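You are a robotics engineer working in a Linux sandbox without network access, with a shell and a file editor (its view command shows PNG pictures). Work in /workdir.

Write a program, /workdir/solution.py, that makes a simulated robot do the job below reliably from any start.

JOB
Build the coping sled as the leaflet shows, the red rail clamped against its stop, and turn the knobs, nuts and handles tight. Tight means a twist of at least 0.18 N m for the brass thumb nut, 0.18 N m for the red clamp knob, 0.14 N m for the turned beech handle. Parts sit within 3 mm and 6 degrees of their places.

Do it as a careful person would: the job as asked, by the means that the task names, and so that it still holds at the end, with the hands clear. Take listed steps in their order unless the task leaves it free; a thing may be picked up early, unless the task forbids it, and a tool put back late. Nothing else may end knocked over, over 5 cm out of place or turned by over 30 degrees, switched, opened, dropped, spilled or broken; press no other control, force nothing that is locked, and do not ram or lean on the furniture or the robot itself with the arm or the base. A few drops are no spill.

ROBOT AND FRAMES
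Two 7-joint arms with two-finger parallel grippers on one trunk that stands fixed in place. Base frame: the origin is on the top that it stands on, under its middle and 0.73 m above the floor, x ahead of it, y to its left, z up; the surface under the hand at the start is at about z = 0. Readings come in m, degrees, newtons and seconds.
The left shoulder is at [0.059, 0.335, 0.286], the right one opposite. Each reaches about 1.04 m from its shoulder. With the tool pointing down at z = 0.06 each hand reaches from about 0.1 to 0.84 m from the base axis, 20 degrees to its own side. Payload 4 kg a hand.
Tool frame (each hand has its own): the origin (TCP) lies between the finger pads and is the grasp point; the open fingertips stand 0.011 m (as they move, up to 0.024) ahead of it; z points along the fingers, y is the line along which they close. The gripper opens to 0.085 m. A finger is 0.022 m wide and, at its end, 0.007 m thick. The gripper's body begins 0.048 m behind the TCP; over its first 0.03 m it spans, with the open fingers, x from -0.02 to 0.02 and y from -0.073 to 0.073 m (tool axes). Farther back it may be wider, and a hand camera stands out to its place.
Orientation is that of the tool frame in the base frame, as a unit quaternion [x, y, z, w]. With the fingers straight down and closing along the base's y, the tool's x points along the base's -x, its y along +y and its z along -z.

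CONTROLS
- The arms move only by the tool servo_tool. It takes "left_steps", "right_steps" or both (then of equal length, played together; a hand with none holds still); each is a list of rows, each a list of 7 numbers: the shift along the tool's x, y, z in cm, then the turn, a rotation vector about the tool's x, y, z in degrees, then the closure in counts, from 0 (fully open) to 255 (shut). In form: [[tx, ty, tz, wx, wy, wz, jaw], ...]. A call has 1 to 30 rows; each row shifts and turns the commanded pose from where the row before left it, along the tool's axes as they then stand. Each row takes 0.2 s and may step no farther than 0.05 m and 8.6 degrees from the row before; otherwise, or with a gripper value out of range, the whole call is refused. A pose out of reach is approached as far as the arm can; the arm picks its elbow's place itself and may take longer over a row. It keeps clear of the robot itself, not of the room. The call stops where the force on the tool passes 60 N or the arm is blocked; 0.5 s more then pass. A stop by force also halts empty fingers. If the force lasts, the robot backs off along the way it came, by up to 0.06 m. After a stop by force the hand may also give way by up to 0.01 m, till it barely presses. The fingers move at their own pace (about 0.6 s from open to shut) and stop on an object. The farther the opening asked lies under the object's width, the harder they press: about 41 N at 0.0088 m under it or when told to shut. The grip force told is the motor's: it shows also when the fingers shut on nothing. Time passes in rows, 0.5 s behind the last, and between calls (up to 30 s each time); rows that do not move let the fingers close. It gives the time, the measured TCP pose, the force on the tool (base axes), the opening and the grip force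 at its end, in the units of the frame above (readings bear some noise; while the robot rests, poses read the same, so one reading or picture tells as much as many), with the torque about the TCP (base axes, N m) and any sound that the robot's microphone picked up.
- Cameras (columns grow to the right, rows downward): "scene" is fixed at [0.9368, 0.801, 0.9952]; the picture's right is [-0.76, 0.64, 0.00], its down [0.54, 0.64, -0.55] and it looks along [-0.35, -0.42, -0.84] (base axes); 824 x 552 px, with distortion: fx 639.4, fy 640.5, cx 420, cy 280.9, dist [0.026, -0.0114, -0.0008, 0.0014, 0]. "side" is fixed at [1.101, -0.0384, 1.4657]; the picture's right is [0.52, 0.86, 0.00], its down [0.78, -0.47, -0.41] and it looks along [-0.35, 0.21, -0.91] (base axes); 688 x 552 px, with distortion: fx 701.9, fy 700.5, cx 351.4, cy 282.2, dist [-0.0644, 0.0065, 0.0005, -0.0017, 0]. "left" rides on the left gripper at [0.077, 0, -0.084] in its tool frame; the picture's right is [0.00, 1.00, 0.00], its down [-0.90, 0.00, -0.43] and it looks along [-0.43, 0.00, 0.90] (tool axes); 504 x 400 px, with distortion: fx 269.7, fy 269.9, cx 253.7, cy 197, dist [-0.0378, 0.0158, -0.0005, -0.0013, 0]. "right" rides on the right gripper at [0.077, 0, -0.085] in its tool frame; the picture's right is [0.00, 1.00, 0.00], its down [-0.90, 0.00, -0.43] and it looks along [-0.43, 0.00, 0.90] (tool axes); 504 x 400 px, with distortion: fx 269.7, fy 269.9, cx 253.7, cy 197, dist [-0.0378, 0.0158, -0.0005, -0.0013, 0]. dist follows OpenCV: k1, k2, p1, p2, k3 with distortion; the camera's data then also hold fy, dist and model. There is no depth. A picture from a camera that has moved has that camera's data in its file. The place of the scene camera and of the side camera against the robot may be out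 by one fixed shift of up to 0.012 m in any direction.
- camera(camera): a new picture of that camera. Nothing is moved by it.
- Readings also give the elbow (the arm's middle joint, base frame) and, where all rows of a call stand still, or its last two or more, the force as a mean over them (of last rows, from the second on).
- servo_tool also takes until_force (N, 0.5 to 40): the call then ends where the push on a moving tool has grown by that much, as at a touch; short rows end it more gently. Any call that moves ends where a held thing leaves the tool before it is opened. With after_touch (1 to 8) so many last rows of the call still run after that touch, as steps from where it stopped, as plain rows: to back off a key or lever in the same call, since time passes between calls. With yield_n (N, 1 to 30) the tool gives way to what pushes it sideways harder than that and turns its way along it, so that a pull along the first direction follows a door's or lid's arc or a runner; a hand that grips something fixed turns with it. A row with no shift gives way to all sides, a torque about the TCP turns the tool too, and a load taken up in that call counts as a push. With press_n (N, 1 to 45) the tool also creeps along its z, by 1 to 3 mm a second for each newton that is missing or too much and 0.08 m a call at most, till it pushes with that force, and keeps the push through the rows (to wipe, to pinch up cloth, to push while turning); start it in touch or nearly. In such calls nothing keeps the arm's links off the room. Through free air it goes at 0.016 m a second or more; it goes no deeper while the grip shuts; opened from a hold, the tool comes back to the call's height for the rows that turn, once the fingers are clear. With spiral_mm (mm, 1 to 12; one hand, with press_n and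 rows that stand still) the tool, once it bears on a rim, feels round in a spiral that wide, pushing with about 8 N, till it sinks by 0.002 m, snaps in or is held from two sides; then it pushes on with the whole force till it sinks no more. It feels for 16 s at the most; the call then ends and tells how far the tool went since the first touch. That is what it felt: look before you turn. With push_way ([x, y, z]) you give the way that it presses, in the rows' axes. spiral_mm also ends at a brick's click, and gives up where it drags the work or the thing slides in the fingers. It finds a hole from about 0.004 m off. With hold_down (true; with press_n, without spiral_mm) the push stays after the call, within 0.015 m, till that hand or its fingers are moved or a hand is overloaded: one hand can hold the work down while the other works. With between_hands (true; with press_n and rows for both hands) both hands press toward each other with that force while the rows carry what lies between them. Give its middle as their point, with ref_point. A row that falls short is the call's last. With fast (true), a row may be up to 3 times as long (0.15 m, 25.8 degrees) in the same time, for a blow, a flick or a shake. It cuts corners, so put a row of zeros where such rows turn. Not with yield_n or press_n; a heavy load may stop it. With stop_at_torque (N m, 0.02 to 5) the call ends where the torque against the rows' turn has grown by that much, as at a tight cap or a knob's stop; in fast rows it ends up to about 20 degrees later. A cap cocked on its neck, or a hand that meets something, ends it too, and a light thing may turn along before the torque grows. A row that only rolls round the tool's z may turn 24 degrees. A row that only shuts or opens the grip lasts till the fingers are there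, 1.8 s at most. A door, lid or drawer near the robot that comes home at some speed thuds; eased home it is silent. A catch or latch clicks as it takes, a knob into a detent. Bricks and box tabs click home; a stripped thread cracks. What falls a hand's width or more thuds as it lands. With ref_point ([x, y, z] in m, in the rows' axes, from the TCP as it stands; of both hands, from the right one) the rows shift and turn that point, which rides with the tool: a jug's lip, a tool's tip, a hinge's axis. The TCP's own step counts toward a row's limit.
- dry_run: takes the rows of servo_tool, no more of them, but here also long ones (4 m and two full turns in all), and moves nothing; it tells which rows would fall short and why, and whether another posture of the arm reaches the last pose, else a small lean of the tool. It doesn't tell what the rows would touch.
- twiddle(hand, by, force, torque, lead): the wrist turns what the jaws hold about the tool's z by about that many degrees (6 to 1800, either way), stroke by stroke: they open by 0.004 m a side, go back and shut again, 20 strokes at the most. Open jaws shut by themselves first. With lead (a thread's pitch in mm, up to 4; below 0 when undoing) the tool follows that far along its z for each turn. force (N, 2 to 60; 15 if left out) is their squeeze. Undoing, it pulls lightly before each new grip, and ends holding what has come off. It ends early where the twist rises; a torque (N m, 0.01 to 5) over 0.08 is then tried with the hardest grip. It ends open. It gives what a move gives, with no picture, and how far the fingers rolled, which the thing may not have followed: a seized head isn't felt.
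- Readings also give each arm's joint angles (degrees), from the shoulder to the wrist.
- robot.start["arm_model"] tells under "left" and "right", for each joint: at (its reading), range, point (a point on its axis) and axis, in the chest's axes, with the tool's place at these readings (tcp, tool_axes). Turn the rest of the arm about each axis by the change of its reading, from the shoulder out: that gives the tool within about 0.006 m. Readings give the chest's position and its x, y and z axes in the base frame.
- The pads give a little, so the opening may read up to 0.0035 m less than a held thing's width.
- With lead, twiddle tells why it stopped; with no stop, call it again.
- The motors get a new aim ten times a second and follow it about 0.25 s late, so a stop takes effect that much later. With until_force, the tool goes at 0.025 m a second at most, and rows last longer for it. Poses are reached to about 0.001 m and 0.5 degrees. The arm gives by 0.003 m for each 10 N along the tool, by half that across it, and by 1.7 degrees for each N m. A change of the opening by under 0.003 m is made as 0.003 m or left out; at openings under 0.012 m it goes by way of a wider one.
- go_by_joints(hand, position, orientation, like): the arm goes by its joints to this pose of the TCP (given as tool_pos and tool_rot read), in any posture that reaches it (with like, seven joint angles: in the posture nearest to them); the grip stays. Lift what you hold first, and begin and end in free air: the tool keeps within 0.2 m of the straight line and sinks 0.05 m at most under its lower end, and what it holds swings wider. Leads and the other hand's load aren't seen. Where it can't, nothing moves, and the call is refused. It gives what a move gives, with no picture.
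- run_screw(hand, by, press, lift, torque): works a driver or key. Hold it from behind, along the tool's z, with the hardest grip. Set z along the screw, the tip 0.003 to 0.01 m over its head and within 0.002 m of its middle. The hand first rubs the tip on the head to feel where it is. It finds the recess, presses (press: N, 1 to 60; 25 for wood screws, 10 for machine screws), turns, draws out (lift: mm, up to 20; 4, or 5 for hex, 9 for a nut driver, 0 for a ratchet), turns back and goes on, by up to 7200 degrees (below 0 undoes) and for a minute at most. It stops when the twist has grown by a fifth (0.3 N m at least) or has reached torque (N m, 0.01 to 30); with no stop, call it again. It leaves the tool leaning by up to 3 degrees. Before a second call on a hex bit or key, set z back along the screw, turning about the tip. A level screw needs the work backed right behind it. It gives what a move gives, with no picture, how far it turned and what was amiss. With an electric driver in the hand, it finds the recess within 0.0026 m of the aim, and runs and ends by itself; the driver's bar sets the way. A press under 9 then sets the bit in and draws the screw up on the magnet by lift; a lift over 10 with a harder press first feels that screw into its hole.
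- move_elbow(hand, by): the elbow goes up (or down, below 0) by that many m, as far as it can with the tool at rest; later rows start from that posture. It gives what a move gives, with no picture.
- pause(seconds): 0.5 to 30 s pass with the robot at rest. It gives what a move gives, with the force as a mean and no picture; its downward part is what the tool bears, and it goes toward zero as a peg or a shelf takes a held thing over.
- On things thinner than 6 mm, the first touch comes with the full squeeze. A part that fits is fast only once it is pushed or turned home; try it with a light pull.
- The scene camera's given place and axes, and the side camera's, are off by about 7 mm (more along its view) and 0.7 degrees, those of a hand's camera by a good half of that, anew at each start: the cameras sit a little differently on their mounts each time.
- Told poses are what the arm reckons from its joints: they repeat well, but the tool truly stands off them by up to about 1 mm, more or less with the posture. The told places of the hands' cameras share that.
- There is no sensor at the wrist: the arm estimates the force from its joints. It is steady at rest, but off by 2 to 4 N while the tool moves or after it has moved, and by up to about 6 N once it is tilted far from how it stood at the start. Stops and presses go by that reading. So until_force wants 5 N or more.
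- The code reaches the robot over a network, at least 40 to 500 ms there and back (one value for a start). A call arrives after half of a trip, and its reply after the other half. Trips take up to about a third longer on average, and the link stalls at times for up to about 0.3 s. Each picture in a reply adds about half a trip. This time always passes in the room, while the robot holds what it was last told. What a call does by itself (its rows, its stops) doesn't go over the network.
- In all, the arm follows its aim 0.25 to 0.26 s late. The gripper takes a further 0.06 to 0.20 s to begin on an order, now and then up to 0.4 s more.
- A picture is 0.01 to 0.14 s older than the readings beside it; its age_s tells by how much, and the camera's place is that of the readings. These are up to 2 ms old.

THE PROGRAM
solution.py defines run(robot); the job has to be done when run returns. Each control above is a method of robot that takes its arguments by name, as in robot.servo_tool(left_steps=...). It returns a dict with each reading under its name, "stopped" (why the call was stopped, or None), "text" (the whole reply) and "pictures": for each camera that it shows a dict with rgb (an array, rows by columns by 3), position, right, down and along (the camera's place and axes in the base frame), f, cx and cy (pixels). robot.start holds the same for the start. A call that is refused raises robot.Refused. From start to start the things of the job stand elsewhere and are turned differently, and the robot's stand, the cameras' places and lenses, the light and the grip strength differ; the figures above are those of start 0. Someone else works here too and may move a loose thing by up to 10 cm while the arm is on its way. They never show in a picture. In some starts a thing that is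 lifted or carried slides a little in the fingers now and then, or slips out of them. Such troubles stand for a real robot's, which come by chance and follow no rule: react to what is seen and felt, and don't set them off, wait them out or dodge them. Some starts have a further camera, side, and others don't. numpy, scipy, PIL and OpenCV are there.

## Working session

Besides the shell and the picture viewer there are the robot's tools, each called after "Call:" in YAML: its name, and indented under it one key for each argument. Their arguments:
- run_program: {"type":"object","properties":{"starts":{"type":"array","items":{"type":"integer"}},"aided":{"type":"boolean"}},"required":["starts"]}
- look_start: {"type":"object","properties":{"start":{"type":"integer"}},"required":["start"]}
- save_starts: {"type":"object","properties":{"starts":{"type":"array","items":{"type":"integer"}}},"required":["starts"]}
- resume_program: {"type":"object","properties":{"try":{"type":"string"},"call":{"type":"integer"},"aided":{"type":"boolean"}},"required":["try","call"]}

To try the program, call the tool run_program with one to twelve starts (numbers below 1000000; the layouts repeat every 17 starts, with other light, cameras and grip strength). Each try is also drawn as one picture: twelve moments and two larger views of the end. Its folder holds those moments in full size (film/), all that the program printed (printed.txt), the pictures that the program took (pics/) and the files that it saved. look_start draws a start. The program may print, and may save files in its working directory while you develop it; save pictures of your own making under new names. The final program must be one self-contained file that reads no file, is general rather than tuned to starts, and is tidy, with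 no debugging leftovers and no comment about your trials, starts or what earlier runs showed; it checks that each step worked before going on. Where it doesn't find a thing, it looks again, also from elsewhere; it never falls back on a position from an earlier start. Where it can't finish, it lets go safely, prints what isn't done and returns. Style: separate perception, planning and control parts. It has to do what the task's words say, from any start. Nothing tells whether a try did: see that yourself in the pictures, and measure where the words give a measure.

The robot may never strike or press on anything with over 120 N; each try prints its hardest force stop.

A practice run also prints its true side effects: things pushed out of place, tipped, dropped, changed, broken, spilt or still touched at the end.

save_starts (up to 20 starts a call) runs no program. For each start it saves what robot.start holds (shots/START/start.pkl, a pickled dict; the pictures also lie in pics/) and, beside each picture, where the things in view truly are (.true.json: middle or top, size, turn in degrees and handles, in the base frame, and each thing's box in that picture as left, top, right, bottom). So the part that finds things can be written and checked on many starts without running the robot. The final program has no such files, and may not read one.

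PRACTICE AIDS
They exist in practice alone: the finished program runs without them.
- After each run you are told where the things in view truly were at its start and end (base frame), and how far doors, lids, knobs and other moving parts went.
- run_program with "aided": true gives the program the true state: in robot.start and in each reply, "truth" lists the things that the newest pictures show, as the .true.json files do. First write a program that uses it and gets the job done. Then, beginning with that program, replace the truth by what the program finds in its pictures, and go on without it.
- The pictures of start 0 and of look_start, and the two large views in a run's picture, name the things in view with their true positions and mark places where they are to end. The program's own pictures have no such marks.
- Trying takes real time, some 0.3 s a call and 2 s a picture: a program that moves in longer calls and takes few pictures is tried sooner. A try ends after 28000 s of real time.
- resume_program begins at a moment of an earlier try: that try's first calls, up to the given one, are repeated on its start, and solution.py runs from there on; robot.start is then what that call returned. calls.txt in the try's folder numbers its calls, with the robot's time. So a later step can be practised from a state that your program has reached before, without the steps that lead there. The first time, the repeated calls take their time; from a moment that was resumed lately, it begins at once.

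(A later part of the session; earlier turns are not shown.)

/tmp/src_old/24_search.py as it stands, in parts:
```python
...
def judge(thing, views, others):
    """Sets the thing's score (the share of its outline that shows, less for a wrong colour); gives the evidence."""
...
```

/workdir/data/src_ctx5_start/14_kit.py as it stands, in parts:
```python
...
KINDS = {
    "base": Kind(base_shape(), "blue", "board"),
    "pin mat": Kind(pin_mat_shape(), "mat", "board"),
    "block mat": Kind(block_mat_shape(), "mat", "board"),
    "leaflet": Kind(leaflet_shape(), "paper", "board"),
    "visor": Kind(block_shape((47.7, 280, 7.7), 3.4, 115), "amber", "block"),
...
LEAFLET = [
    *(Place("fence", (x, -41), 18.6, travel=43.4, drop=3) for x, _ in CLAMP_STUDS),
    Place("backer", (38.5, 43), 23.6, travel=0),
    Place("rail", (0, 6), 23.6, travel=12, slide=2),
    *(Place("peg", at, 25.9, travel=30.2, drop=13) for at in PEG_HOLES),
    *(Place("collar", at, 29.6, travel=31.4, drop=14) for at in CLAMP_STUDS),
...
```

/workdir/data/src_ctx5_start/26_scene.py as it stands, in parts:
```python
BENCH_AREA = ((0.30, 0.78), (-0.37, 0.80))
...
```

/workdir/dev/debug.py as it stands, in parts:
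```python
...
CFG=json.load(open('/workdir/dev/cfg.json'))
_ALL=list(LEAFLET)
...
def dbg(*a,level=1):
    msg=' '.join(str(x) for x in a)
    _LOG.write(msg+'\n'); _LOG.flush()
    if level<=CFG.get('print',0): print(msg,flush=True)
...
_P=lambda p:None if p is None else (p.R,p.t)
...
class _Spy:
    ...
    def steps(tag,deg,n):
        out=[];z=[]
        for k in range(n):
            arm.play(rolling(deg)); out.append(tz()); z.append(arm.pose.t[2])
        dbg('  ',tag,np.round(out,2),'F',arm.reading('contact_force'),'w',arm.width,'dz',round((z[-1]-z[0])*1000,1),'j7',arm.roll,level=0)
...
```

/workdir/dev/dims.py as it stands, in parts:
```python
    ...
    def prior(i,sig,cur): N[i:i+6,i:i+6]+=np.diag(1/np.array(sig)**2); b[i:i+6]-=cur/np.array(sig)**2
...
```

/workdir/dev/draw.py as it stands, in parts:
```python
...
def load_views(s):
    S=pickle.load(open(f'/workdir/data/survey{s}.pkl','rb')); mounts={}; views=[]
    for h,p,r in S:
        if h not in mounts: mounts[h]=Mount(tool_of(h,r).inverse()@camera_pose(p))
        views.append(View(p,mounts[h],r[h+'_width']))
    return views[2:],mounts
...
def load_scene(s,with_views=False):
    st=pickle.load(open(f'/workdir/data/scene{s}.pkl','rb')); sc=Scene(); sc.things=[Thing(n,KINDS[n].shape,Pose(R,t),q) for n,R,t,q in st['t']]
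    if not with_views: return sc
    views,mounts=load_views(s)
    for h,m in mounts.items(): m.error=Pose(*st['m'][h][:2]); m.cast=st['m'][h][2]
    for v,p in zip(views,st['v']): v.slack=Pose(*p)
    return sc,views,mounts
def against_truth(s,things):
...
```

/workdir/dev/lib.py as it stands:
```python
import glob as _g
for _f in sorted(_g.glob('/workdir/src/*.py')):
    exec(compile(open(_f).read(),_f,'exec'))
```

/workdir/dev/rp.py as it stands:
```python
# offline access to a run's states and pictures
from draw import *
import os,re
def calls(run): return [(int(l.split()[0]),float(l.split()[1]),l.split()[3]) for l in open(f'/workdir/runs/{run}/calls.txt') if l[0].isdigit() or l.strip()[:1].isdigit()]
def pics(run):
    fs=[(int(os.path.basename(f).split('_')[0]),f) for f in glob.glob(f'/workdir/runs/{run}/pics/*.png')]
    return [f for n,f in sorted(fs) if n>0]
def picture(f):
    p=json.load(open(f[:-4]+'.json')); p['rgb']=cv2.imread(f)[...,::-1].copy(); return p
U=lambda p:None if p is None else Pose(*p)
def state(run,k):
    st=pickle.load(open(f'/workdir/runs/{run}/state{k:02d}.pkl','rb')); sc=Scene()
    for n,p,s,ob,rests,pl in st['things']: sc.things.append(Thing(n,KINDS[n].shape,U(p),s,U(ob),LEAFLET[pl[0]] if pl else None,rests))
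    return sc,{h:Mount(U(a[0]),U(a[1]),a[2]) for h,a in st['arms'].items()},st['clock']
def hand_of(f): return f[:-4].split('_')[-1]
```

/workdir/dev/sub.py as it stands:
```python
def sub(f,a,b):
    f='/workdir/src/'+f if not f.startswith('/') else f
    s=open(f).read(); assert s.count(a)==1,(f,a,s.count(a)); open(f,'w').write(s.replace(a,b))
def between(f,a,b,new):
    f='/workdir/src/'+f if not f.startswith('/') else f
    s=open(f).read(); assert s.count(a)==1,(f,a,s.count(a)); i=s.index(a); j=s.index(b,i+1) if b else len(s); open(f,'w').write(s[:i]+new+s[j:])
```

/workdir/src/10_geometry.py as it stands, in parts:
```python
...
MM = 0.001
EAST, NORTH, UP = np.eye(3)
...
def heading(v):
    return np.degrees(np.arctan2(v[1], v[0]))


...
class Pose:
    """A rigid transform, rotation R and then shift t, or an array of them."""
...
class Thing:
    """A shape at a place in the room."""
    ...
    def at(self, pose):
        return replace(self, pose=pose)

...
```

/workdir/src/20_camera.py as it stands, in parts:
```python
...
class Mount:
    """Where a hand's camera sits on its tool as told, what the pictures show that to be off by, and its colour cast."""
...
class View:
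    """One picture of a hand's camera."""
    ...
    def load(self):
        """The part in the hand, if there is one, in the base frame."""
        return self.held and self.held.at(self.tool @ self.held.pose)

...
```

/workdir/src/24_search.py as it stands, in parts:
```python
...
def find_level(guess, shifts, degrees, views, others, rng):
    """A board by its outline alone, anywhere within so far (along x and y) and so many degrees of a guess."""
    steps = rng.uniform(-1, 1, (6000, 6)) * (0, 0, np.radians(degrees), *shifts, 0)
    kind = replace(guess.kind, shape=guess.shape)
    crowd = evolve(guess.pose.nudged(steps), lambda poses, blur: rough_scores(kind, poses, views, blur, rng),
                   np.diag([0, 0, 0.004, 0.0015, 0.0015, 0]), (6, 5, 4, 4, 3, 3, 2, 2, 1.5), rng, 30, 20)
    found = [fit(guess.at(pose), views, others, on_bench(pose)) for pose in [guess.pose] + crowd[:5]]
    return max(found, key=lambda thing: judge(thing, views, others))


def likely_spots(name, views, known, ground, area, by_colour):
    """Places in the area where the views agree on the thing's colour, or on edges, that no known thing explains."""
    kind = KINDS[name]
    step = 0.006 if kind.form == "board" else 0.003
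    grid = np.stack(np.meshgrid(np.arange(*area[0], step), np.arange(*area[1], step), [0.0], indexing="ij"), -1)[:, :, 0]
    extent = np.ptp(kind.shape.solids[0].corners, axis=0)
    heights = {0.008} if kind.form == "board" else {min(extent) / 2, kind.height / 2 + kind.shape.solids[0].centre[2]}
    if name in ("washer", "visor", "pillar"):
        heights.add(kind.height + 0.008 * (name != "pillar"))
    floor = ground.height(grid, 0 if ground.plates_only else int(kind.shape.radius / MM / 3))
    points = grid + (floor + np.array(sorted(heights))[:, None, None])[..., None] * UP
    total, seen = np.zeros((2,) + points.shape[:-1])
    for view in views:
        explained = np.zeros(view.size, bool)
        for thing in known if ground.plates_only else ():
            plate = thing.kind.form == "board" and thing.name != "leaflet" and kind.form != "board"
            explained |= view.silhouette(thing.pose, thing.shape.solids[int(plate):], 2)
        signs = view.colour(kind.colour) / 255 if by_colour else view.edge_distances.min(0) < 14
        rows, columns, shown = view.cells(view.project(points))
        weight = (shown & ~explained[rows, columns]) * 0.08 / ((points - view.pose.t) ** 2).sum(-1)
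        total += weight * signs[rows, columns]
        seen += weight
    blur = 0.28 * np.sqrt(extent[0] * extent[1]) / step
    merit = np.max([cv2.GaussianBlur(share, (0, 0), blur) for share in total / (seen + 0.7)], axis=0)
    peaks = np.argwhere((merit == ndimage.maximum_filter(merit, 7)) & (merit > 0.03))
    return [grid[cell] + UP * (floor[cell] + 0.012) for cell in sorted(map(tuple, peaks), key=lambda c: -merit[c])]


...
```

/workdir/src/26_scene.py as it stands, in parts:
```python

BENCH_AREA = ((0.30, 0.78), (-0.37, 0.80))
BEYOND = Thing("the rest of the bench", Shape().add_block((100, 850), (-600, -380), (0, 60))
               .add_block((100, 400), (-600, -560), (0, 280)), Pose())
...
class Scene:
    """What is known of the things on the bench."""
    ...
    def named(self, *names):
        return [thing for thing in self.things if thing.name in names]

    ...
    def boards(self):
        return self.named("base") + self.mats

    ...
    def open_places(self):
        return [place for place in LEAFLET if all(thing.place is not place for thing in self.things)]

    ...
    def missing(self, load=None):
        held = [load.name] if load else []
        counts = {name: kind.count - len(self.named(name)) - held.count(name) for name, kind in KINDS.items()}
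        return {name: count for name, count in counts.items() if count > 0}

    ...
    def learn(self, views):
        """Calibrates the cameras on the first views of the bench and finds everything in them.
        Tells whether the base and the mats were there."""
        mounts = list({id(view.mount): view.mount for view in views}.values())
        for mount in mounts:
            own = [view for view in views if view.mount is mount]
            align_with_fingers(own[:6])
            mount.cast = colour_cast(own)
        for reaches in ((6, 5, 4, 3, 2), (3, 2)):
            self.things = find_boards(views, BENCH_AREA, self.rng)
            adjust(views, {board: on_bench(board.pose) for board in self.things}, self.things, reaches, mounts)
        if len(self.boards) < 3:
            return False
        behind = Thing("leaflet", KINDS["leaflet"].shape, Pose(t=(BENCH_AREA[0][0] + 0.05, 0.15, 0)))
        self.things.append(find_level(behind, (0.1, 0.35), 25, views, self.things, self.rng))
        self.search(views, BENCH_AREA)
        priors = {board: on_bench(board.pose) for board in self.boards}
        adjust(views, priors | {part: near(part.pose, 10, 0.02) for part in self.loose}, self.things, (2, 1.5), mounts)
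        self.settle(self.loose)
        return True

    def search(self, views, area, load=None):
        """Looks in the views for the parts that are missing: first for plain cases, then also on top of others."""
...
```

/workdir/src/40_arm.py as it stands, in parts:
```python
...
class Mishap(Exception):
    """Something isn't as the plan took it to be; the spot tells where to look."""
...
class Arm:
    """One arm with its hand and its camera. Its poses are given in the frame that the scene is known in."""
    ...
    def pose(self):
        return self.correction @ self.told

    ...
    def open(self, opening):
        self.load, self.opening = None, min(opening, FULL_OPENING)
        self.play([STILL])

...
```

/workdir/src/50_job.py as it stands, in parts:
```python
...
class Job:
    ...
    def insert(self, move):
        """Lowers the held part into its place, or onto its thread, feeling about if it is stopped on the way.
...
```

```bash
cd /workdir && cat >> dev/debug.py <<'EOF'

_START=os.path.basename(os.getcwd()).split('start')[-1]
_SRNG=np.random.default_rng(int(_START) if _START.isdigit() else 0); _SLIPPED=collections.Counter(); _PICN=[0]
_look=Arm.look; _play=Arm.play; _take=Job.take; _review=Scene.review; _follow=Scene.follow
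def _l(arm):
    v=_look(arm); v.n=_PICN[0]; v.hand=arm.hand; _PICN[0]+=1; return v
def _t(job,move):
    r=_take(job,move); k=_ALL.index(job.scene.open_places[0])
    job.arms[move.hand].slip_now=r and _SLIPPED[k]<1 and _SRNG.random()<CFG.get('slip',{}).get(_START,0)
    job.arms[move.hand].slip_key=k
    return r
def _p(arm,steps,openings=None,**o):
    if arm.load and getattr(arm,'slip_now',False) and not o and not openings and arm.pose.t[2]>0.1 and np.abs(np.sum(steps,0)[:2]).max()>0.03 and len(steps)>4:
        k=int(_SRNG.integers(0,len(steps)-2)); w=arm.width+0.01; name=arm.load.name; arm.load=None; arm.slip_now=False; _SLIPPED[arm.slip_key]+=1
        _play(arm,steps[:k+3],[arm.opening]*k+[w]*len(steps[k:k+3])); arm.opening=w
        dbg('   INJECTED slip at',arm.pose.t.round(3))
        raise Mishap(f"the {name} slipped out",arm.pose.t)
    return _play(arm,steps,openings,**o)
_SN=[0]
def _snap(scene,views,**more):
    _SN[0]+=1
    pickle.dump(dict(things=[(t.name,_P(t.pose),t.score,_P(t.on_base),t.rests,[_ALL.index(t.place)] if t.place else []) for t in scene.things],
        views=[(v.n,v.hand,v.width,v.held and (v.held.name,_P(v.held.pose))) for v in views],mounts={v.hand:(_P(v.mount.told),_P(v.mount.error),v.mount.cast) for v in views},**more),open(f'snap{_N[0]+1:03d}.pkl','wb'))
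def _r(scene,views,area,load=None):
    _snap(scene,views,area=area,load=load and load.name); scene._in=1
    try: return _review(scene,views,area,load)
    finally: scene._in=0
def _fo(scene,views,reach,part=None,prior=resting):
    if not getattr(scene,'_in',0): _snap(scene,views,reach=reach,part=scene.things.index(part) if part in scene.things else None,prior=prior.__name__)
    return _follow(scene,views,reach,part,prior)
Arm.look=_l; Arm.play=_p; Job.take=_t; Scene.review=_r; Scene.follow=_fo
EOF
cat >> dev/rp.py <<'EOF'
def snap(run,n):
    st=pickle.load(open(f'/workdir/runs/{run}/snap{n:03d}.pkl','rb')); sc=Scene(); P=pics(run)
    for nm,p,s,ob,rests,pl in st['things']: sc.things.append(Thing(nm,KINDS[nm].shape,U(p),s,U(ob),LEAFLET[pl[0]] if pl else None,rests))
    mounts={h:Mount(U(a[0]),U(a[1]),a[2]) for h,a in st['mounts'].items()}
    views=[View(picture(P[k]),mounts[h],w,held and Thing(held[0],KINDS[held[0]].shape,U(held[1]))) for k,h,w,held in st['views']]
    return sc,views,st
EOF
cat > dev/u4.py <<'EOF'
from draw import *
import sys,time
def one(s):
    views,mounts=load_views(s); sc=Scene(); t=time.time(); ok=sc.learn(views)
    low=min(sc.loose,key=lambda t:t.score)
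    return f'{s} {ok} {time.time()-t:.0f}s missing {sc.missing()} {against_truth(s,sc.things)} boards {[round(float(b.score),2) for b in sc.named("base","pin mat","block mat","leaflet")]} lowest {low.name} {low.score:.2f}'
if __name__=='__main__':
  from multiprocessing import Pool
  with Pool(2) as P:
    for r in P.imap(one,eval(sys.argv[1])): print(r,flush=True)
EOF
cd dev; export OMP_NUM_THREADS=1 OPENBLAS_NUM_THREADS=1; timeout 570 python3 u4.py "range(17)"
```

```text
0 True 47s missing {}  boards [0.7, 0.59, 0.55, 0.6] lowest pillar 0.45
1 True 28s missing {}  boards [0.75, 0.52, 0.69, 0.65] lowest peg 0.58
2 True 30s missing {}  boards [0.74, 0.51, 0.64, 0.65] lowest pillar 0.67
3 True 30s missing {}  boards [0.74, 0.55, 0.69, 0.63] lowest pillar 0.65
4 True 30s missing {}  boards [0.73, 0.49, 0.66, 0.64] lowest pillar 0.59
5 True 28s missing {}  boards [0.7, 0.48, 0.58, 0.61] lowest peg 0.61
6 True 36s missing {}  boards [0.73, 0.55, 0.51, 0.63] lowest pillar 0.51
7 True 37s missing {}  boards [0.69, 0.53, 0.7, 0.35] lowest pillar 0.54
8 True 30s missing {}  boards [0.71, 0.5, 0.72, 0.63] lowest pillar 0.61
9 True 47s missing {}  boards [0.65, 0.53, 0.63, 0.58] lowest nut 0.53
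10 True 46s missing {}  boards [0.69, 0.52, 0.63, 0.55] lowest peg 0.47
11 True 30s missing {}  boards [0.7, 0.51, 0.72, 0.66] lowest pillar 0.63
12 True 39s missing {}  boards [0.71, 0.51, 0.7, 0.62] lowest pillar 0.54
13 True 34s missing {}  boards [0.69, 0.56, 0.67, 0.61] lowest pillar 0.56
14 True 31s missing {}  boards [0.71, 0.52, 0.68, 0.67] lowest peg 0.60
15 True 35s missing {}  boards [0.72, 0.52, 0.74, 0.62] lowest pillar 0.49
16 True 37s missing {}  boards [0.7, 0.51, 0.66, 0.6] lowest pillar 0.44
```

```bash
cd /workdir/dev; export OMP_NUM_THREADS=1 OPENBLAS_NUM_THREADS=1; python3 - <<'EOF'
from draw import *
old=load_scene(7).named('leaflet')[0]; print(old.pose.t.round(3),heading(old.pose.R[:,0]),old.score)
sc,views,m=load_scene(7,True); sc.things=[t for t in sc.things if t.name in('base','pin mat','block mat')]
behind = Thing("leaflet", KINDS["leaflet"].shape, Pose(t=(BENCH_AREA[0][0] + 0.05, 0.15, 0)))
for seed in range(4):
    f=find_level(behind,(0.1,0.35),25,views,sc.things,np.random.default_rng(seed)); print(f.pose.t.round(3),round(heading(f.pose.R[:,0]),1),round(f.score,2),f.exposed)
EOF
```

```text
[0.351 0.254 0.   ] 6.698257695853994 0.5510100521890618
[0.351 0.254 0.   ] 6.7 0.62 640.1
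[0.351 0.254 0.   ] 6.7 0.62 639.1
[0.351 0.254 0.   ] 6.7 0.62 639.1
[0.351 0.254 0.   ] 6.7 0.62 638.1
```

```bash
cd /workdir/dev; export OMP_NUM_THREADS=1 OPENBLAS_NUM_THREADS=1; cat > u5.py <<'EOF'
from draw import *
import sys,time
def one(s):
    old=load_scene(s).named('leaflet')[0]
    sc,views,m=load_scene(s,True); sc.things=[t for t in sc.things if t.name in('base','pin mat','block mat')]
    behind = Thing("leaflet", KINDS["leaflet"].shape, Pose(t=(BENCH_AREA[0][0] + 0.05, 0.15, 0)))
    out=[]; t=time.time()
    for seed in range(10,16):
        f=find_level(behind,(0.1,0.35),25,views,sc.things,np.random.default_rng(seed)); d=(f.pose.t-old.pose.t)*1000
        out.append(f'{f.score:.2f}' if np.linalg.norm(d)<3 else f'[{f.score:.2f} {d[:2].round()} {heading(f.pose.R[:,0])-heading(old.pose.R[:,0]):.0f}]')
    return f'{s} {(time.time()-t)/6:.1f}s '+' '.join(out)
if __name__=='__main__':
  from multiprocessing import Pool
  with Pool(2) as P:
    for r in P.imap(one,eval(sys.argv[1])): print(r,flush=True)
EOF
timeout 570 python3 u5.py "range(17)"
```

```text
0 4.6s 0.65 0.65 0.65 [0.41 [  2. -21.] 0] 0.63 0.64
1 4.6s 0.65 0.63 0.65 [0.37 [  3. -79.] 0] 0.66 0.65
2 4.7s 0.64 0.64 0.65 0.64 0.64 0.64
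3 4.7s 0.62 0.62 0.62 0.61 0.62 0.62
4 4.9s 0.64 0.64 0.64 0.64 0.64 0.64
5 4.9s 0.59 0.60 0.60 0.56 0.60 0.60
6 4.8s 0.63 0.64 0.64 0.63 0.63 0.64
7 4.9s 0.62 0.62 0.62 0.62 0.62 0.62
8 4.7s 0.63 0.63 0.63 0.63 0.61 0.60
9 4.8s 0.59 [0.43 [ 0. 15.] 0] 0.59 [0.43 [ 0. 15.] 0] 0.58 [0.36 [ -0. -27.] 0]
10 4.9s 0.54 0.49 0.58 0.58 0.58 0.54
11 4.8s 0.66 0.66 0.66 0.65 0.66 0.65
12 4.7s 0.62 0.62 0.63 0.61 0.62 0.63
13 4.8s 0.60 0.60 0.60 0.60 0.60 0.60
14 4.9s 0.67 0.67 0.67 0.66 0.67 0.67
15 4.8s 0.64 0.64 0.64 0.64 0.64 0.64
16 4.2s 0.61 0.62 0.62 0.61 0.61 0.62
```

```bash
cd /workdir && python3 - <<'EOF'
import sys; sys.path.insert(0,'/workdir/dev')
from sub import *
R='24_search.py'
sub(R,'''    """A board by its outline alone, anywhere within so far (along x and y) and so many degrees of a guess."""
    steps = rng.uniform(-1, 1, (6000, 6)) * (0, 0, np.radians(degrees), *shifts, 0)
''','''    """A board anywhere within so far (along its own x and y) and so many degrees of a guess."""
    steps = rng.uniform(-1, 1, (6000, 6)) * (0, 0, np.radians(degrees), *shifts, 0) @ np.kron(np.eye(2), guess.pose.R.T)
''')
sub('26_scene.py','''        behind = Thing("leaflet", KINDS["leaflet"].shape, Pose(t=(BENCH_AREA[0][0] + 0.05, 0.15, 0)))
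        self.things.append(find_level(behind, (0.1, 0.35), 25, views, self.things, self.rng))
''','''        leaflet = Thing("leaflet", KINDS["leaflet"].shape, Pose(t=(BENCH_AREA[0][0] + 0.05, 0.15, 0)))
        for shifts, degrees in (((0.1, 0.35), 25), ((0.002, 0.2), 0.5)):  # its long lines also fit when slid along
            leaflet = find_level(leaflet, shifts, degrees, views, self.things, self.rng)
        self.things.append(leaflet)
''')
sub('/workdir/dev/u5.py',"f=find_level(behind,(0.1,0.35),25,views,sc.things,np.random.default_rng(seed));","rng=np.random.default_rng(seed); f=find_level(find_level(behind,(0.1,0.35),25,views,sc.things,rng),(0.002,0.2),0.5,views,sc.things,rng);")
EOF
cd dev; export OMP_NUM_THREADS=1 OPENBLAS_NUM_THREADS=1; timeout 570 python3 u5.py "[0,1,9,10]"; cd ..; echo '{"print":0,"stop":99,"slip":{"5":0.3,"6":0.3}}' > dev/cfg.json; python3 build.py dev
```

```text
0 8.1s 0.65 0.65 0.65 [0.41 [  2. -20.] 0] 0.65 0.65
1 8.0s 0.65 0.64 0.66 [0.39 [  1. -28.] 0] 0.66 0.65
9 8.1s 0.59 0.59 0.59 0.59 0.59 0.59
10 8.3s 0.58 0.58 0.58 0.58 0.58 0.58
2382 lines
```

```bash
cd /workdir && python3 - <<'EOF'
import sys; sys.path.insert(0,'/workdir/dev')
from sub import *
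R='24_search.py'
sub(R,'''    """A board anywhere within so far (along its own x and y) and so many degrees of a guess."""
    steps = rng.uniform(-1, 1, (6000, 6)) * (0, 0, np.radians(degrees), *shifts, 0) @ np.kron(np.eye(2), guess.pose.R.T)
''','''    """A board anywhere within so far (along x and y) and so many degrees of a guess."""
    steps = rng.uniform(-1, 1, (6000, 6)) * (0, 0, np.radians(degrees), *shifts, 0)
''')
sub(R,'def likely_spots(','''def find_leaflet(views, boards, rng):
    """The leaflet behind the boards. Its long lines also fit when it is slid along its foot, so that is tried."""
    behind = Thing("leaflet", KINDS["leaflet"].shape, Pose(t=(BENCH_AREA[0][0] + 0.05, 0.15, 0)))
    found = find_level(behind, (0.1, 0.35), 25, views, boards, rng)
    slid = [found.at(found.pose @ Pose(t=NORTH * shift * MM)) for shift in range(-100, 101, 2)]
    return max(slid, key=lambda thing: judge(thing, views, boards))


def likely_spots(''')
between('26_scene.py','        leaflet = Thing("leaflet"','        self.search(views, BENCH_AREA)','''        self.things.append(find_leaflet(views, self.things, self.rng))
''')
sub('26_scene.py','BENCH_AREA = ((0.30, 0.78), (-0.37, 0.80))\n','')
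s=open('/workdir/src/24_search.py').read(); open('/workdir/src/24_search.py','w').write('\n\nBENCH_AREA = ((0.30, 0.78), (-0.37, 0.80))  # where the kit may lie, along x and y\n'+s)
sub('/workdir/dev/u5.py',"f=find_level(find_level(behind,(0.1,0.35),25,views,sc.things,rng),(0.002,0.2),0.5,views,sc.things,rng);","f=find_leaflet(views,sc.things,rng);")
EOF
head -8 src/24_search.py; cd dev; export OMP_NUM_THREADS=1 OPENBLAS_NUM_THREADS=1; timeout 570 python3 u5.py "[0,1,9,10]"; cd ..; python3 build.py dev
```

```text
BENCH_AREA = ((0.30, 0.78), (-0.37, 0.80))  # where the kit may lie, along x and y


def best_views(views, thing, count):
    """The views that show a thing largest and most fully."""
    points = thing.pose(thing.shape.core)
0 5.4s 0.65 0.65 0.65 0.65 0.63 0.64
1 5.4s 0.65 0.63 0.65 0.64 0.66 0.65
9 5.8s 0.59 0.58 0.59 0.58 0.58 0.58
10 5.6s 0.55 0.49 0.58 0.58 0.58 0.56
2389 lines
```

Call:
run_program:
  starts: [5,6,7,8]

```text
start 5: the program ran to its end; ended at 780 s after 460 calls; force stops 0; side effects: none; picture: runs/017_start5/film.png
truly, at the start (base frame, m): sled base middle [0.565, 0.161, 0.037], turned 176.0 degrees; amber visor middle [0.56, -0.219, 0.023], turned -174.0 degrees; red trial rail middle [0.488, -0.149, 0.02], turned 96.0 degrees; pine backer block middle [0.652, -0.133, 0.02], turned 96.0 degrees; clamp bar middle [0.464, 0.403, 0.015], turned -85.0 degrees; walnut fence block middle [0.507, 0.005, 0.013], turned -84.0 degrees; yellow locking peg middle [0.531, -0.042, 0.031], turned 51.0 degrees; black collar middle [0.538, 0.523, 0.014], turned 110.0 degrees; visor pillar middle [0.525, 0.358, 0.029], turned -31.0 degrees; nylon washer middle [0.688, 0.452, 0.02], turned 93.0 degrees; walnut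 fence block middle [0.661, -0.002, 0.015], turned 171.0 degrees; yellow locking peg middle [0.458, -0.075, 0.031], turned -175.0 degrees; black collar middle [0.455, 0.548, 0.014], turned -63.0 degrees; visor pillar middle [0.651, 0.399, 0.029], turned 178.0 degrees; nylon washer middle [0.628, 0.449, 0.02], turned 93.0 degrees; brass thumb nut middle [0.685, 0.512, 0.017], turned 93.0 degrees
truly, at the end (base frame, m): sled base middle [0.565, 0.161, 0.037], turned 176.0 degrees; amber visor middle [0.56, -0.219, 0.023], turned -174.0 degrees; red trial rail middle [0.564, 0.155, 0.024], turned -4.0 degrees; pine backer block middle [0.524, 0.12, 0.024], turned 176.0 degrees; clamp bar middle [0.548, 0.212, 0.041], turned -170.0 degrees; walnut fence block middle [0.53, 0.205, 0.019], turned -5.0 degrees; yellow locking peg middle [0.526, 0.141, 0.027], turned 63.0 degrees; black collar middle [0.606, 0.178, 0.03], turned 102.0 degrees; visor pillar middle [0.525, 0.358, 0.029], turned -31.0 degrees; nylon washer middle [0.688, 0.452, 0.02], turned 93.0 degrees; walnut fence block middle [0.607, 0.199, 0.019], turned -4.0 degrees; yellow locking peg middle [0.523, 0.099, 0.027], turned -58.0 degrees; black collar middle [0.529, 0.183, 0.03], turned -22.0 degrees; visor pillar middle [0.651, 0.399, 0.029], turned 178.0 degrees; nylon washer middle [0.628, 0.449, 0.02], turned 93.0 degrees; brass thumb nut middle [0.685, 0.512, 0.017], turned 93.0 degrees
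Looking again: the rail slipped out.
Looking again: the peg slipped out.
Looking again: the collar slipped out.
Looking again: the bar slipped out.
Not built in: bar, knob, knob, pillar, pillar, visor, washer, washer, nut, nut, handle, handle.

start 6: the program ran to its end; ended at 5890 s after 2532 calls; force stops 0; side effects: none; picture: runs/017_start6/film.png
truly, at the start (base frame, m): sled base middle [0.543, 0.22, 0.037], turned 6.0 degrees; amber visor middle [0.549, -0.218, 0.023], turned 179.0 degrees; red trial rail middle [0.56, -0.121, 0.02], turned -108.0 degrees; pine backer block middle [0.692, -0.13, 0.02], turned 171.0 degrees; clamp bar middle [0.465, 0.387, 0.015], turned 180.0 degrees; walnut fence block middle [0.645, -0.027, 0.015], turned -62.0 degrees; yellow locking peg middle [0.461, 0.031, 0.007], turned 7.0 degrees; black collar middle [0.715, 0.402, 0.005], turned 59.0 degrees; visor pillar middle [0.497, 0.554, 0.029], turned 104.0 degrees; nylon washer middle [0.67, 0.45, 0.02], turned 90.0 degrees; walnut fence block middle [0.544, -0.018, 0.015], turned 144.0 degrees; yellow locking peg middle [0.481, -0.046, 0.031], turned -46.0 degrees; black collar middle [0.482, 0.518, 0.014], turned 13.0 degrees; visor pillar middle [0.731, 0.346, 0.008], turned 62.0 degrees; nylon washer middle [0.61, 0.45, 0.02], turned 90.0 degrees; brass thumb nut middle [0.715, 0.521, 0.011], turned 38.0 degrees
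truly, at the end (base frame, m): sled base middle [0.557, 0.223, 0.037], turned 3.0 degrees; amber visor middle [0.552, 0.289, 0.057], turned 3.0 degrees; red trial rail middle [0.557, 0.23, 0.024], turned 3.0 degrees; pine backer block middle [0.592, 0.268, 0.024], turned -177.0 degrees; clamp bar middle [0.558, 0.203, 0.041], turned -177.0 degrees; walnut fence block middle [0.597, 0.184, 0.019], turned 3.0 degrees; yellow locking peg middle [0.591, 0.288, 0.027], turned 52.0 degrees; black collar middle [0.596, 0.205, 0.03], turned 29.0 degrees; visor pillar middle [0.439, 0.283, 0.033], turned 53.0 degrees; nylon washer middle [0.439, 0.282, 0.063], turned 52.0 degrees; walnut fence block middle [0.52, 0.18, 0.019], turned 3.0 degrees; yellow locking peg middle [0.594, 0.247, 0.027], turned -22.0 degrees; black collar middle [0.519, 0.201, 0.03], turned -29.0 degrees; visor pillar middle [0.668, 0.295, 0.033], turned 129.0 degrees; nylon washer middle [0.668, 0.294, 0.064], turned -135.0 degrees; brass thumb nut middle [0.438, 0.282, 0.074], turned -100.0 degrees
Looking again: the bar slipped out.
Looking again: the pillar slipped out.
Looking again: the pillar or the base isn't where it was.
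Looking again: the pillar or the base isn't where it was.
Looking again: the pillar isn't gripped.
Looking again: the pillar or the base isn't where it was.
Looking again: the visor slipped out.
Looking again: the nut slipped out.
Looking again: the nut slipped out.
Looking again: the nut slipped out.
Not built in: nut, handle, handle.

start 7: the program ran to its end; ended at 1602 s after 811 calls; force stops 0; side effects: none; picture: runs/017_start7/film.png
truly, at the start (base frame, m): sled base middle [0.545, 0.179, 0.037], turned 89.0 degrees; amber visor middle [0.556, -0.227, 0.023], turned -180.0 degrees; red trial rail middle [0.49, -0.15, 0.02], turned 90.0 degrees; pine backer block middle [0.698, -0.141, 0.02], turned 86.0 degrees; clamp bar middle [0.465, 0.387, 0.015], turned 180.0 degrees; walnut fence block middle [0.631, -0.06, 0.015], turned 24.0 degrees; yellow locking peg middle [0.406, -0.095, 0.031], turned -127.0 degrees; black collar middle [0.554, 0.427, 0.014], turned -142.0 degrees; visor pillar middle [0.399, 0.619, 0.02], turned 129.0 degrees; nylon washer middle [0.67, 0.45, 0.02], turned 90.0 degrees; walnut fence block middle [0.522, -0.028, 0.015], turned -54.0 degrees; yellow locking peg middle [0.624, -0.127, 0.031], turned 60.0 degrees; black collar middle [0.602, 0.559, 0.014], turned -65.0 degrees; visor pillar middle [0.431, 0.553, 0.029], turned 171.0 degrees; nylon washer middle [0.61, 0.45, 0.02], turned 90.0 degrees; brass thumb nut middle [0.695, 0.536, 0.017], turned -124.0 degrees
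truly, at the end (base frame, m): sled base middle [0.548, 0.179, 0.037], turned 98.0 degrees; amber visor middle [0.483, 0.17, 0.057], turned -83.0 degrees; red trial rail middle [0.542, 0.178, 0.024], turned 98.0 degrees; pine backer block middle [0.5, 0.211, 0.024], turned 98.0 degrees; clamp bar middle [0.568, 0.181, 0.041], turned 98.0 degrees; walnut fence block middle [0.584, 0.222, 0.019], turned 98.0 degrees; yellow locking peg middle [0.521, 0.214, 0.027], turned -151.0 degrees; black collar middle [0.562, 0.219, 0.03], turned -46.0 degrees; visor pillar middle [0.467, 0.284, 0.033], turned 119.0 degrees; nylon washer middle [0.467, 0.284, 0.063], turned 59.0 degrees; walnut fence block middle [0.594, 0.146, 0.019], turned -83.0 degrees; yellow locking peg middle [0.479, 0.208, 0.027], turned 104.0 degrees; black collar middle [0.573, 0.143, 0.03], turned -134.0 degrees; visor pillar middle [0.498, 0.056, 0.033], turned 106.0 degrees; nylon washer middle [0.498, 0.056, 0.063], turned 39.0 degrees; brass thumb nut middle [0.467, 0.284, 0.074], turned -176.0 degrees
Looking again: the handle or the base isn't where it was.
The sled is built.

start 8: the program ran to its end; ended at 1532 s after 832 calls; force stops 0; side effects: none; picture: runs/017_start8/film.png
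truly, at the start (base frame, m): sled base middle [0.489, 0.186, 0.037], turned 90.0 degrees; amber visor middle [0.58, -0.26, 0.023], turned -173.0 degrees; red trial rail middle [0.506, -0.191, 0.02], turned 97.0 degrees; pine backer block middle [0.646, -0.17, 0.02], turned 52.0 degrees; clamp bar middle [0.465, 0.387, 0.015], turned 180.0 degrees; walnut fence block middle [0.664, -0.083, 0.015], turned 97.0 degrees; yellow locking peg middle [0.707, -0.017, 0.022], turned -140.0 degrees; black collar middle [0.67, 0.39, 0.014], turned 90.0 degrees; visor pillar middle [0.474, 0.489, 0.029], turned 141.0 degrees; nylon washer middle [0.67, 0.45, 0.02], turned 90.0 degrees; walnut fence block middle [0.527, -0.071, 0.015], turned 177.0 degrees; yellow locking peg middle [0.659, -0.022, 0.022], turned -69.0 degrees; black collar middle [0.611, 0.354, 0.01], turned 144.0 degrees; visor pillar middle [0.533, 0.517, 0.029], turned 128.0 degrees; nylon washer middle [0.61, 0.45, 0.02], turned 90.0 degrees; brass thumb nut middle [0.715, 0.452, 0.009], turned -62.0 degrees
truly, at the end (base frame, m): sled base middle [0.489, 0.187, 0.037], turned 93.0 degrees; amber visor middle [0.424, 0.183, 0.057], turned -87.0 degrees; red trial rail middle [0.482, 0.185, 0.024], turned 95.0 degrees; pine backer block middle [0.444, 0.222, 0.024], turned 93.0 degrees; clamp bar middle [0.509, 0.187, 0.041], turned 93.0 degrees; walnut fence block middle [0.528, 0.227, 0.019], turned -86.0 degrees; yellow locking peg middle [0.465, 0.224, 0.027], turned -96.0 degrees; black collar middle [0.511, 0.149, 0.03], turned -2.0 degrees; visor pillar middle [0.43, 0.068, 0.033], turned 69.0 degrees; nylon washer middle [0.417, 0.298, 0.063], turned 70.0 degrees; walnut fence block middle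 [0.532, 0.151, 0.019], turned -86.0 degrees; yellow locking peg middle [0.423, 0.222, 0.027], turned -32.0 degrees; black collar middle [0.506, 0.227, 0.03], turned -70.0 degrees; visor pillar middle [0.416, 0.298, 0.033], turned 103.0 degrees; nylon washer middle [0.43, 0.068, 0.063], turned 36.0 degrees; brass thumb nut middle [0.417, 0.298, 0.074], turned -89.0 degrees
Looking again: the peg or the base isn't where it was.
Looking again: the handle or the base isn't where it was.
The sled is built.
```

```bash
cd /workdir; F='fly\|aim\|   w[0-9]\|gripped\|stroke\|>>\|screw from\|seen True'; for r in 017_start7 017_start8; do echo == $r; grep -v "$F" runs/$r/log.txt | grep -v "^   in: above -\?[0-9]\.\|^STEP" | cut -c1-150; done
```

```text
== 017_start7
learnt; missing {}
  t=50 move fence [ 0.522 -0.027  0.014] tilt 0 sc 0.83 left c0.7 tilts 0/0 w40 gaps 8/4 drop 0 -> place
  t=114 move fence [ 0.631 -0.06   0.014] tilt 0 sc 0.80 left c1.2 tilts 0/0 w40 gaps 8/4 drop 0 -> place
  t=149 move backer [ 0.698 -0.14   0.019] tilt 0 sc 0.84 right c0.3 tilts 15/15 w36 gaps 8/4 drop 0 -> place
  t=187 move rail [ 0.49  -0.15   0.019] tilt 0 sc 0.84 left c1.1 tilts 0/0 w36 gaps 8/4 drop 0 -> place
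  t=230 move peg [ 0.406 -0.094  0.03 ] tilt 0 sc 0.74 left c0.2 tilts 0/0 w15 gaps 8/4 drop 1 -> place
  t=264 move peg [ 0.624 -0.126  0.03 ] tilt 2 sc 0.73 right c0.5 tilts 16/15 w15 gaps 8/4 drop 3 -> place
   looked round [0.481 0.219 0.026] missing {}
  t=317 move collar [0.601 0.56  0.013] tilt 0 sc 0.74 left c0.6 tilts 0/0 w20 gaps 8/4 drop 0 -> place
  t=354 move collar [0.553 0.428 0.013] tilt 0 sc 0.57 left c0.8 tilts 0/0 w20 gaps 8/4 drop 0 -> place
  t=389 move bar [0.463 0.388 0.014] tilt 2 sc 0.64 left c0.8 tilts 2/0 w26 gaps 8/4 drop 0 -> place
  t=423 move knob [0.525 0.636 0.016] tilt 58 sc 0.58 left c2.8 tilts 43/15 w42 gaps 8/4 drop 0 -> rest 0 [0.528 0.663 0.013]
  t=459 move knob [0.527 0.663 0.013] tilt 0 sc 0.68 left c0.1 tilts 0/0 w37 gaps 8/4 drop 0 -> place
   twists [ 0.14  0.16  0.22  0.22  0.2   0.18  0.15  0.18  0.16  0.08  0.18 -0.02] idle 0.02 ev 0.63 [-0.8 -0.8  6.9]
   tight after 120 deg, above 6.7
   left knob seen False 0.29 caught False misses [0.3 4.6 0.6]
   looked round [0.564 0.14  0.064] missing {}
  t=527 move knob [0.564 0.141 0.067] tilt 0 sc 0.68 left c0.1 tilts 0/0 w37 gaps 8/4 drop 0 -> place
   twists [ 0.05  0.02 -0.08  0.21  0.04 -0.05 -0.02 -0.01 -0.07] idle 0.14 ev -0.81 [-1.7  0.   8. ]
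   twists [0.02 0.17 0.13 0.31 0.47 0.58] idle 0.17 ev 1.08 [-2.7 -0.3  7.2]
   tight after 2002 deg, above 1.9
  t=652 move knob [0.617 0.63  0.016] tilt 59 sc 0.60 left c3.6 tilts 14/45 w42 gaps 8/4 drop 0 -> rest 0 [0.6   0.662 0.013]
  t=690 move knob [0.6   0.661 0.013] tilt 0 sc 0.67 left c0.1 tilts 0/0 w37 gaps 8/4 drop 0 -> place
   twists [0.69] idle 0.16 ev 0.59 [-4.8 -2.   9.7]
   tight after 2198 deg, above 0.7
  t=824 move pillar [0.43  0.553 0.028] tilt 0 sc 0.60 left c0.1 tilts 0/0 w18 gaps 8/4 drop 0 -> place
  t=860 move pillar [0.398 0.619 0.02 ] tilt 0 sc 0.54 left c0.1 tilts 0/0 w18 gaps 8/4 drop 0 -> place
  t=895 move visor [ 0.556 -0.226  0.023] tilt 0 sc 0.75 right c0.3 tilts 0/0 w48 gaps 8/4 drop 0 -> place
  t=932 move washer [0.609 0.451 0.019] tilt 0 sc 0.83 left c0.2 tilts 0/0 w20 gaps 8/4 drop 2 -> place
  t=970 move washer [0.669 0.451 0.019] tilt 0 sc 0.84 left c0.3 tilts 0/0 w20 gaps 8/4 drop 3 -> place
  t=1002 move nut [0.609 0.51  0.016] tilt 0 sc 0.77 left c0.1 tilts 0/0 w26 gaps 8/4 drop 0 -> place
   twists [0.23 0.15 0.12 0.15 0.12 0.1  0.37 0.35 0.24 0.19 0.23 0.05] idle 0.09 ev 1.1 [-0.8 -1.3  0.2]
   tight after 2279 deg, above -5.3
  t=1150 move nut [0.694 0.537 0.016] tilt 0 sc 0.79 left c0.2 tilts 0/0 w26 gaps 8/4 drop 0 -> place
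   twists [ 0.24  0.08  0.13  0.31  0.34  0.03  0.17 -0.04  0.03  0.15  0.39  0.44] idle 0.09 ev 1.07 [ 0.9 -0.1  2.4]
   tight after 2182 deg, above -3.8
  t=1295 move handle [0.454 0.599 0.025] tilt 89 sc 0.70 left c4.3 tilts 29/60 w32 gaps 8/4 drop 0 -> rest 0 [0.536 0.663 0.038]
   MISHAP the handle or the base isn't where it was
   looked round [0.454 0.599 0.025] missing {}
  t=1321 move handle [0.453 0.605 0.025] tilt 88 sc 0.73 left c4.2 tilts 28/60 w32 gaps 8/4 drop 0 -> rest 0 [0.536 0.663 0.038]
  t=1357 move handle [0.536 0.662 0.038] tilt 0 sc 0.64 left c0.1 tilts 0/0 w32 gaps 8/4 drop 0 -> place
   twists [0.04 0.17 0.37 0.23 0.18 0.35 0.19 0.46 0.1  0.13 0.2  0.31] idle 0.09 ev 1.53 [-2.   0.4  2.8]
   tight after 1079 deg, above 4.3
  t=1457 move handle [0.461 0.449 0.025] tilt 88 sc 0.77 left c4.5 tilts 43/45 w32 gaps 8/4 drop 0 -> rest 0 [0.504 0.583 0.046]
  t=1489 move handle [0.504 0.584 0.046] tilt 0 sc 0.48 left c0.1 tilts 0/0 w32 gaps 8/4 drop 0 -> place
   twists [0.14 0.15 0.26 0.04 0.36 0.32 0.15 0.33 0.25 0.39 0.45] idle 0.08 ev 1.74 [-0.9  0.   4.4]
   tight after 1080 deg, above 3.3
   final fence kept [ 0.3 -0.8  0.1] seen (np.float64(0.73), array([0.1, 0.7, 0.2]))
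   final fence kept [ 0.4 -0.6  0.3] seen (np.float64(0.67), array([ 0.6, -0.1,  0.3]))
   final backer kept [ 0.4 -0.6  0.5] seen None
   final rail kept [0.4 0.6 0.2] seen None
   final peg kept [ 0.2 -0.3  0.2] seen (np.float64(0.67), array([ 0.2, -0.1,  0.4]))
   final peg kept [ 1.  -0.1  2.8] seen None
   final collar kept [ 0.6 -0.3  0. ] seen None
   final collar kept [ 0.2 -0.   0.1] seen None
   final bar kept [0.3 0.2 0.5] seen None
   final knob kept [ 0.2 -0.1  0.9] seen (np.float64(0.7), array([0.2, 0.3, 0.8]))
   final knob kept [ 0.3 -0.5  0.3] seen (np.float64(0.69), array([0.1, 0.2, 0.5]))
   final pillar kept [ 0.6 -0.1  0.3] seen None
   final pillar kept [0.9 0.3 0.3] seen None
   final visor kept [0.2 0.5 0.3] seen (np.float64(0.72), array([0.6, 0.1, 0.2]))
   final washer kept [0.3 0.1 0.1] seen None
   final washer kept [0.7 0.3 0.1] seen None
   final nut kept [0.7 1.  0.5] seen (np.float64(0.73), array([0.4, 0.3, 0.6]))
   final nut kept [0.7 0.8 0.4] seen (np.float64(0.71), array([ 0.1, -0. ,  0.5]))
   final handle kept [0.5 0.1 0.3] seen (np.float64(0.72), array([0.4, 0.3, 0.3]))
   final handle kept [0.9 1.  0.3] seen (np.float64(0.68), array([0.2, 0.2, 0.4]))
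== 017_start8
learnt; missing {}
  t=50 move fence [ 0.527 -0.071  0.014] tilt 0 sc 0.78 left c0.7 tilts 0/0 w40 gaps 8/4 drop 0 -> place
  t=113 move fence [ 0.665 -0.083  0.014] tilt 0 sc 0.79 left c1.3 tilts 15/15 w40 gaps 8/4 drop 0 -> place
  t=152 move backer [ 0.647 -0.17   0.019] tilt 0 sc 0.88 right c0.4 tilts 15/15 w36 gaps 8/4 drop 0 -> place
  t=184 move rail [ 0.507 -0.192  0.019] tilt 0 sc 0.85 right c1.3 tilts 0/0 w36 gaps 8/4 drop 0 -> place
  t=220 move peg [ 0.708 -0.017  0.022] tilt 0 sc 0.65 right c0.5 tilts 15/15 w15 gaps 8/4 drop 3 -> place
  t=253 move peg [ 0.661 -0.022  0.021] tilt 2 sc 0.67 right c0.4 tilts 2/0 w15 gaps 8/4 drop 2 -> place
   in: above 29.2 (depth 1.7 travel 30.2) side [0.  0.7] F [-1.9 -1.8  3.2]
   in: above 29.1 (depth 1.7 travel 30.2) side [0.5 0.3] F [-3.3 -2.5  5.9]
   in: above 28.8 (depth 1.7 travel 30.2) side [0.8 1.5] F [-1.5  0.2  4.2]
   in: above 29.2 (depth 1.7 travel 30.2) side [-0.4 -0.8] F [-2.2 -2.   4.9]
   in: above 28.8 (depth 1.7 travel 30.2) side [ 0.6 -0.2] F [-3.  -1.9  4.3]
   in: above 28.8 (depth 1.7 travel 30.2) side [-0.4  0.7] F [-3.5 -3.3  5.2]
   in: above 18.3 (depth 1.7 travel 30.2) side [1.6 2. ] F [ 0.6 -1.4 -0.3]
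   in: above 17.3 (depth 1.7 travel 30.2) side [-0.4 -2.3] F [ 0.5 -0.2  3.5]
   left peg seen False 0.29 caught True misses [ 1.7 -0.   0.2]
   looked round [0.424 0.222 0.026] missing {}
  t=353 move backer [0.444 0.221 0.023] tilt 0 sc 0.81 left c1.2 tilts 0/0 w76 gaps 5/4 drop 0 -> place
  t=384 move peg [0.424 0.22  0.033] tilt 2 sc 0.67 left c0.2 tilts 2/0 w15 gaps 8/4 drop 2 -> place
   MISHAP the peg or the base isn't where it was
   looked round [0.424 0.22  0.033] missing {}
  t=398 move collar [0.671 0.39  0.013] tilt 0 sc 0.73 left c0.6 tilts 0/0 w20 gaps 8/4 drop 0 -> place
  t=433 move collar [0.612 0.354 0.01 ] tilt 40 sc 0.75 left c1.3 tilts 25/15 w20 gaps 8/4 drop 2 -> place
  t=469 move bar [0.466 0.387 0.014] tilt 2 sc 0.71 left c0.6 tilts 2/0 w26 gaps 8/4 drop 0 -> place
  t=502 move knob [0.628 0.568 0.022] tilt 0 sc 0.68 left c0.1 tilts 0/0 w37 gaps 8/4 drop 0 -> place
   twists [ 0.11  0.01 -0.03 -0.02 -0.07 -0.15] idle -0.07 ev -0.75 [-4.6  3.2  7.7]
   twists [0.58] idle -0.07 ev 0.48 [-4.   2.6  8. ]
   tight after 2190 deg, above 2.1
  t=640 move knob [0.695 0.542 0.022] tilt 0 sc 0.72 left c0.2 tilts 0/0 w37 gaps 8/4 drop 0 -> place
   twists [0.39 0.72] idle -0.08 ev 0.91 [-6.   0.6 12.3]
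   tight after 2190 deg, above 0.9
  t=776 move pillar [0.475 0.489 0.028] tilt 0 sc 0.68 left c0.1 tilts 0/0 w18 gaps 8/4 drop 0 -> place
  t=808 move pillar [0.534 0.518 0.028] tilt 0 sc 0.58 left c0.1 tilts 0/0 w18 gaps 8/4 drop 0 -> place
  t=839 move visor [ 0.581 -0.26   0.023] tilt 0 sc 0.77 right c0.3 tilts 0/0 w48 gaps 8/4 drop 0 -> place
  t=874 move washer [0.611 0.45  0.02 ] tilt 0 sc 0.82 left c0.2 tilts 0/0 w20 gaps 8/4 drop 3 -> place
  t=910 move washer [0.671 0.45  0.02 ] tilt 0 sc 0.82 left c0.2 tilts 0/0 w20 gaps 8/4 drop 2 -> place
  t=941 move nut [0.611 0.51  0.016] tilt 0 sc 0.77 left c0.1 tilts 0/0 w26 gaps 8/4 drop 0 -> place
   twists [0.09 0.17 0.22 0.11 0.25 0.16 0.21 0.09 0.05 0.44 0.28 0.23] idle -0.02 ev 1.1 [-0.7  1.6  4.4]
   tight after 2177 deg, above -3.1
  t=1076 move nut [0.717 0.452 0.01 ] tilt 15 sc 0.75 left c2.4 tilts 0/15 w26 gaps 8/4 drop 0 -> rest 0 [0.626 0.547 0.017]
  t=1105 move nut [0.626 0.547 0.017] tilt 0 sc 0.75 left c0.1 tilts 0/0 w26 gaps 8/4 drop 0 -> place
   twists [0.23 0.3  0.2  0.1  0.08 0.15 0.29 0.43 0.09 0.11 0.09 0.04] idle 0.04 ev 0.91 [-3.1  2.8  1. ]
   tight after 2284 deg, above -2.6
  t=1243 move handle [0.421 0.446 0.024] tilt 87 sc 0.77 left c3.9 tilts 42/45 w32 gaps 8/4 drop 0 -> rest 0 [0.578 0.515 0.046]
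  t=1246 move handle [0.463 0.561 0.025] tilt 89 sc 0.80 left c4.0 tilts 44/45 w32 gaps 8/4 drop 0 -> rest 0 [0.506 0.571 0.046]
   MISHAP the handle or the base isn't where it was
   looked round [0.463 0.561 0.025] missing {}
  t=1269 move handle [0.469 0.559 0.025] tilt 87 sc 0.79 left c3.9 tilts 42/45 w32 gaps 8/4 drop 0 -> rest 0 [0.506 0.571 0.046]
  t=1305 move handle [0.506 0.571 0.046] tilt 0 sc 0.48 left c0.1 tilts 0/0 w32 gaps 8/4 drop 0 -> place
   twists [0.14 0.21 0.39 0.29 0.3  0.34 0.23 0.33] idle 0.03 ev 1.43 [-1.9  1.   7.3]
   tight after 1090 deg, above 4.7
  t=1397 move handle [0.422 0.444 0.024] tilt 87 sc 0.77 left c3.9 tilts 42/45 w32 gaps 8/4 drop 0 -> rest 0 [0.538 0.58  0.046]
  t=1427 move handle [0.539 0.578 0.046] tilt 0 sc 0.48 left c0.1 tilts 0/0 w32 gaps 8/4 drop 0 -> place
   twists [0.13 0.25 0.18 0.2  0.12 0.08 0.16 0.16 0.33 0.38 0.37 0.1 ] idle 0.09 ev 1.26 [-2.5  2.   6.8]
   tight after 1080 deg, above 3.4
   final fence kept [ 0.4 -0.5  0.1] seen (np.float64(0.73), array([0.1, 0.5, 1.4]))
   final fence kept [ 0.3 -0.7  0.2] seen (np.float64(0.72), array([0.2, 0.4, 1.3]))
   final rail kept [0.4 0.2 0.1] seen None
   final peg kept [ 0.2 -0.1  0.1] seen (np.float64(0.7), array([ 0.1, -0.1,  0.2]))
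   final backer kept [0.9 0.3 0.3] seen (np.float64(0.75), array([0.4, 0.6, 0.3]))
   final peg kept [ 0.6 -0.4  3. ] seen None
   final collar kept [ 0.6 -0.1  0.1] seen None
   final collar kept [ 0.8 -0.1  0. ] seen None
   final bar kept [0.7 0.1 0.5] seen (np.float64(0.75), array([ 0.6, -0.1,  0.4]))
   final knob kept [0.1 0.3 0.9] seen (np.float64(0.72), array([0.2, 0.5, 0.9]))
   final knob kept [0.4 0.4 1. ] seen (np.float64(0.71), array([0.4, 0.4, 1.2]))
   final pillar kept [0.2 0.3 0.3] seen None
   final pillar kept [0.2 0.6 0.4] seen None
   final visor kept [0.6 0.1 0.6] seen (np.float64(0.74), array([ 0.7, -0.2,  0.1]))
   final washer kept [0.4 0.6 0.3] seen None
   final washer kept [0.4 0.2 0.1] seen None
   final nut kept [0.6 1.  0.4] seen (np.float64(0.7), array([0.1, 0.1, 0.5]))
   final nut kept [0.5 0.5 0.2] seen (np.float64(0.73), array([0.1, 0.3, 0.2]))
   final handle kept [0.2 0.3 0.2] seen (np.float64(0.71), array([0.2, 0.5, 0.2]))
   final handle kept [0.8 1.3 0.2] seen (np.float64(0.74), array([0.2, 0.6, 0.3]))
```

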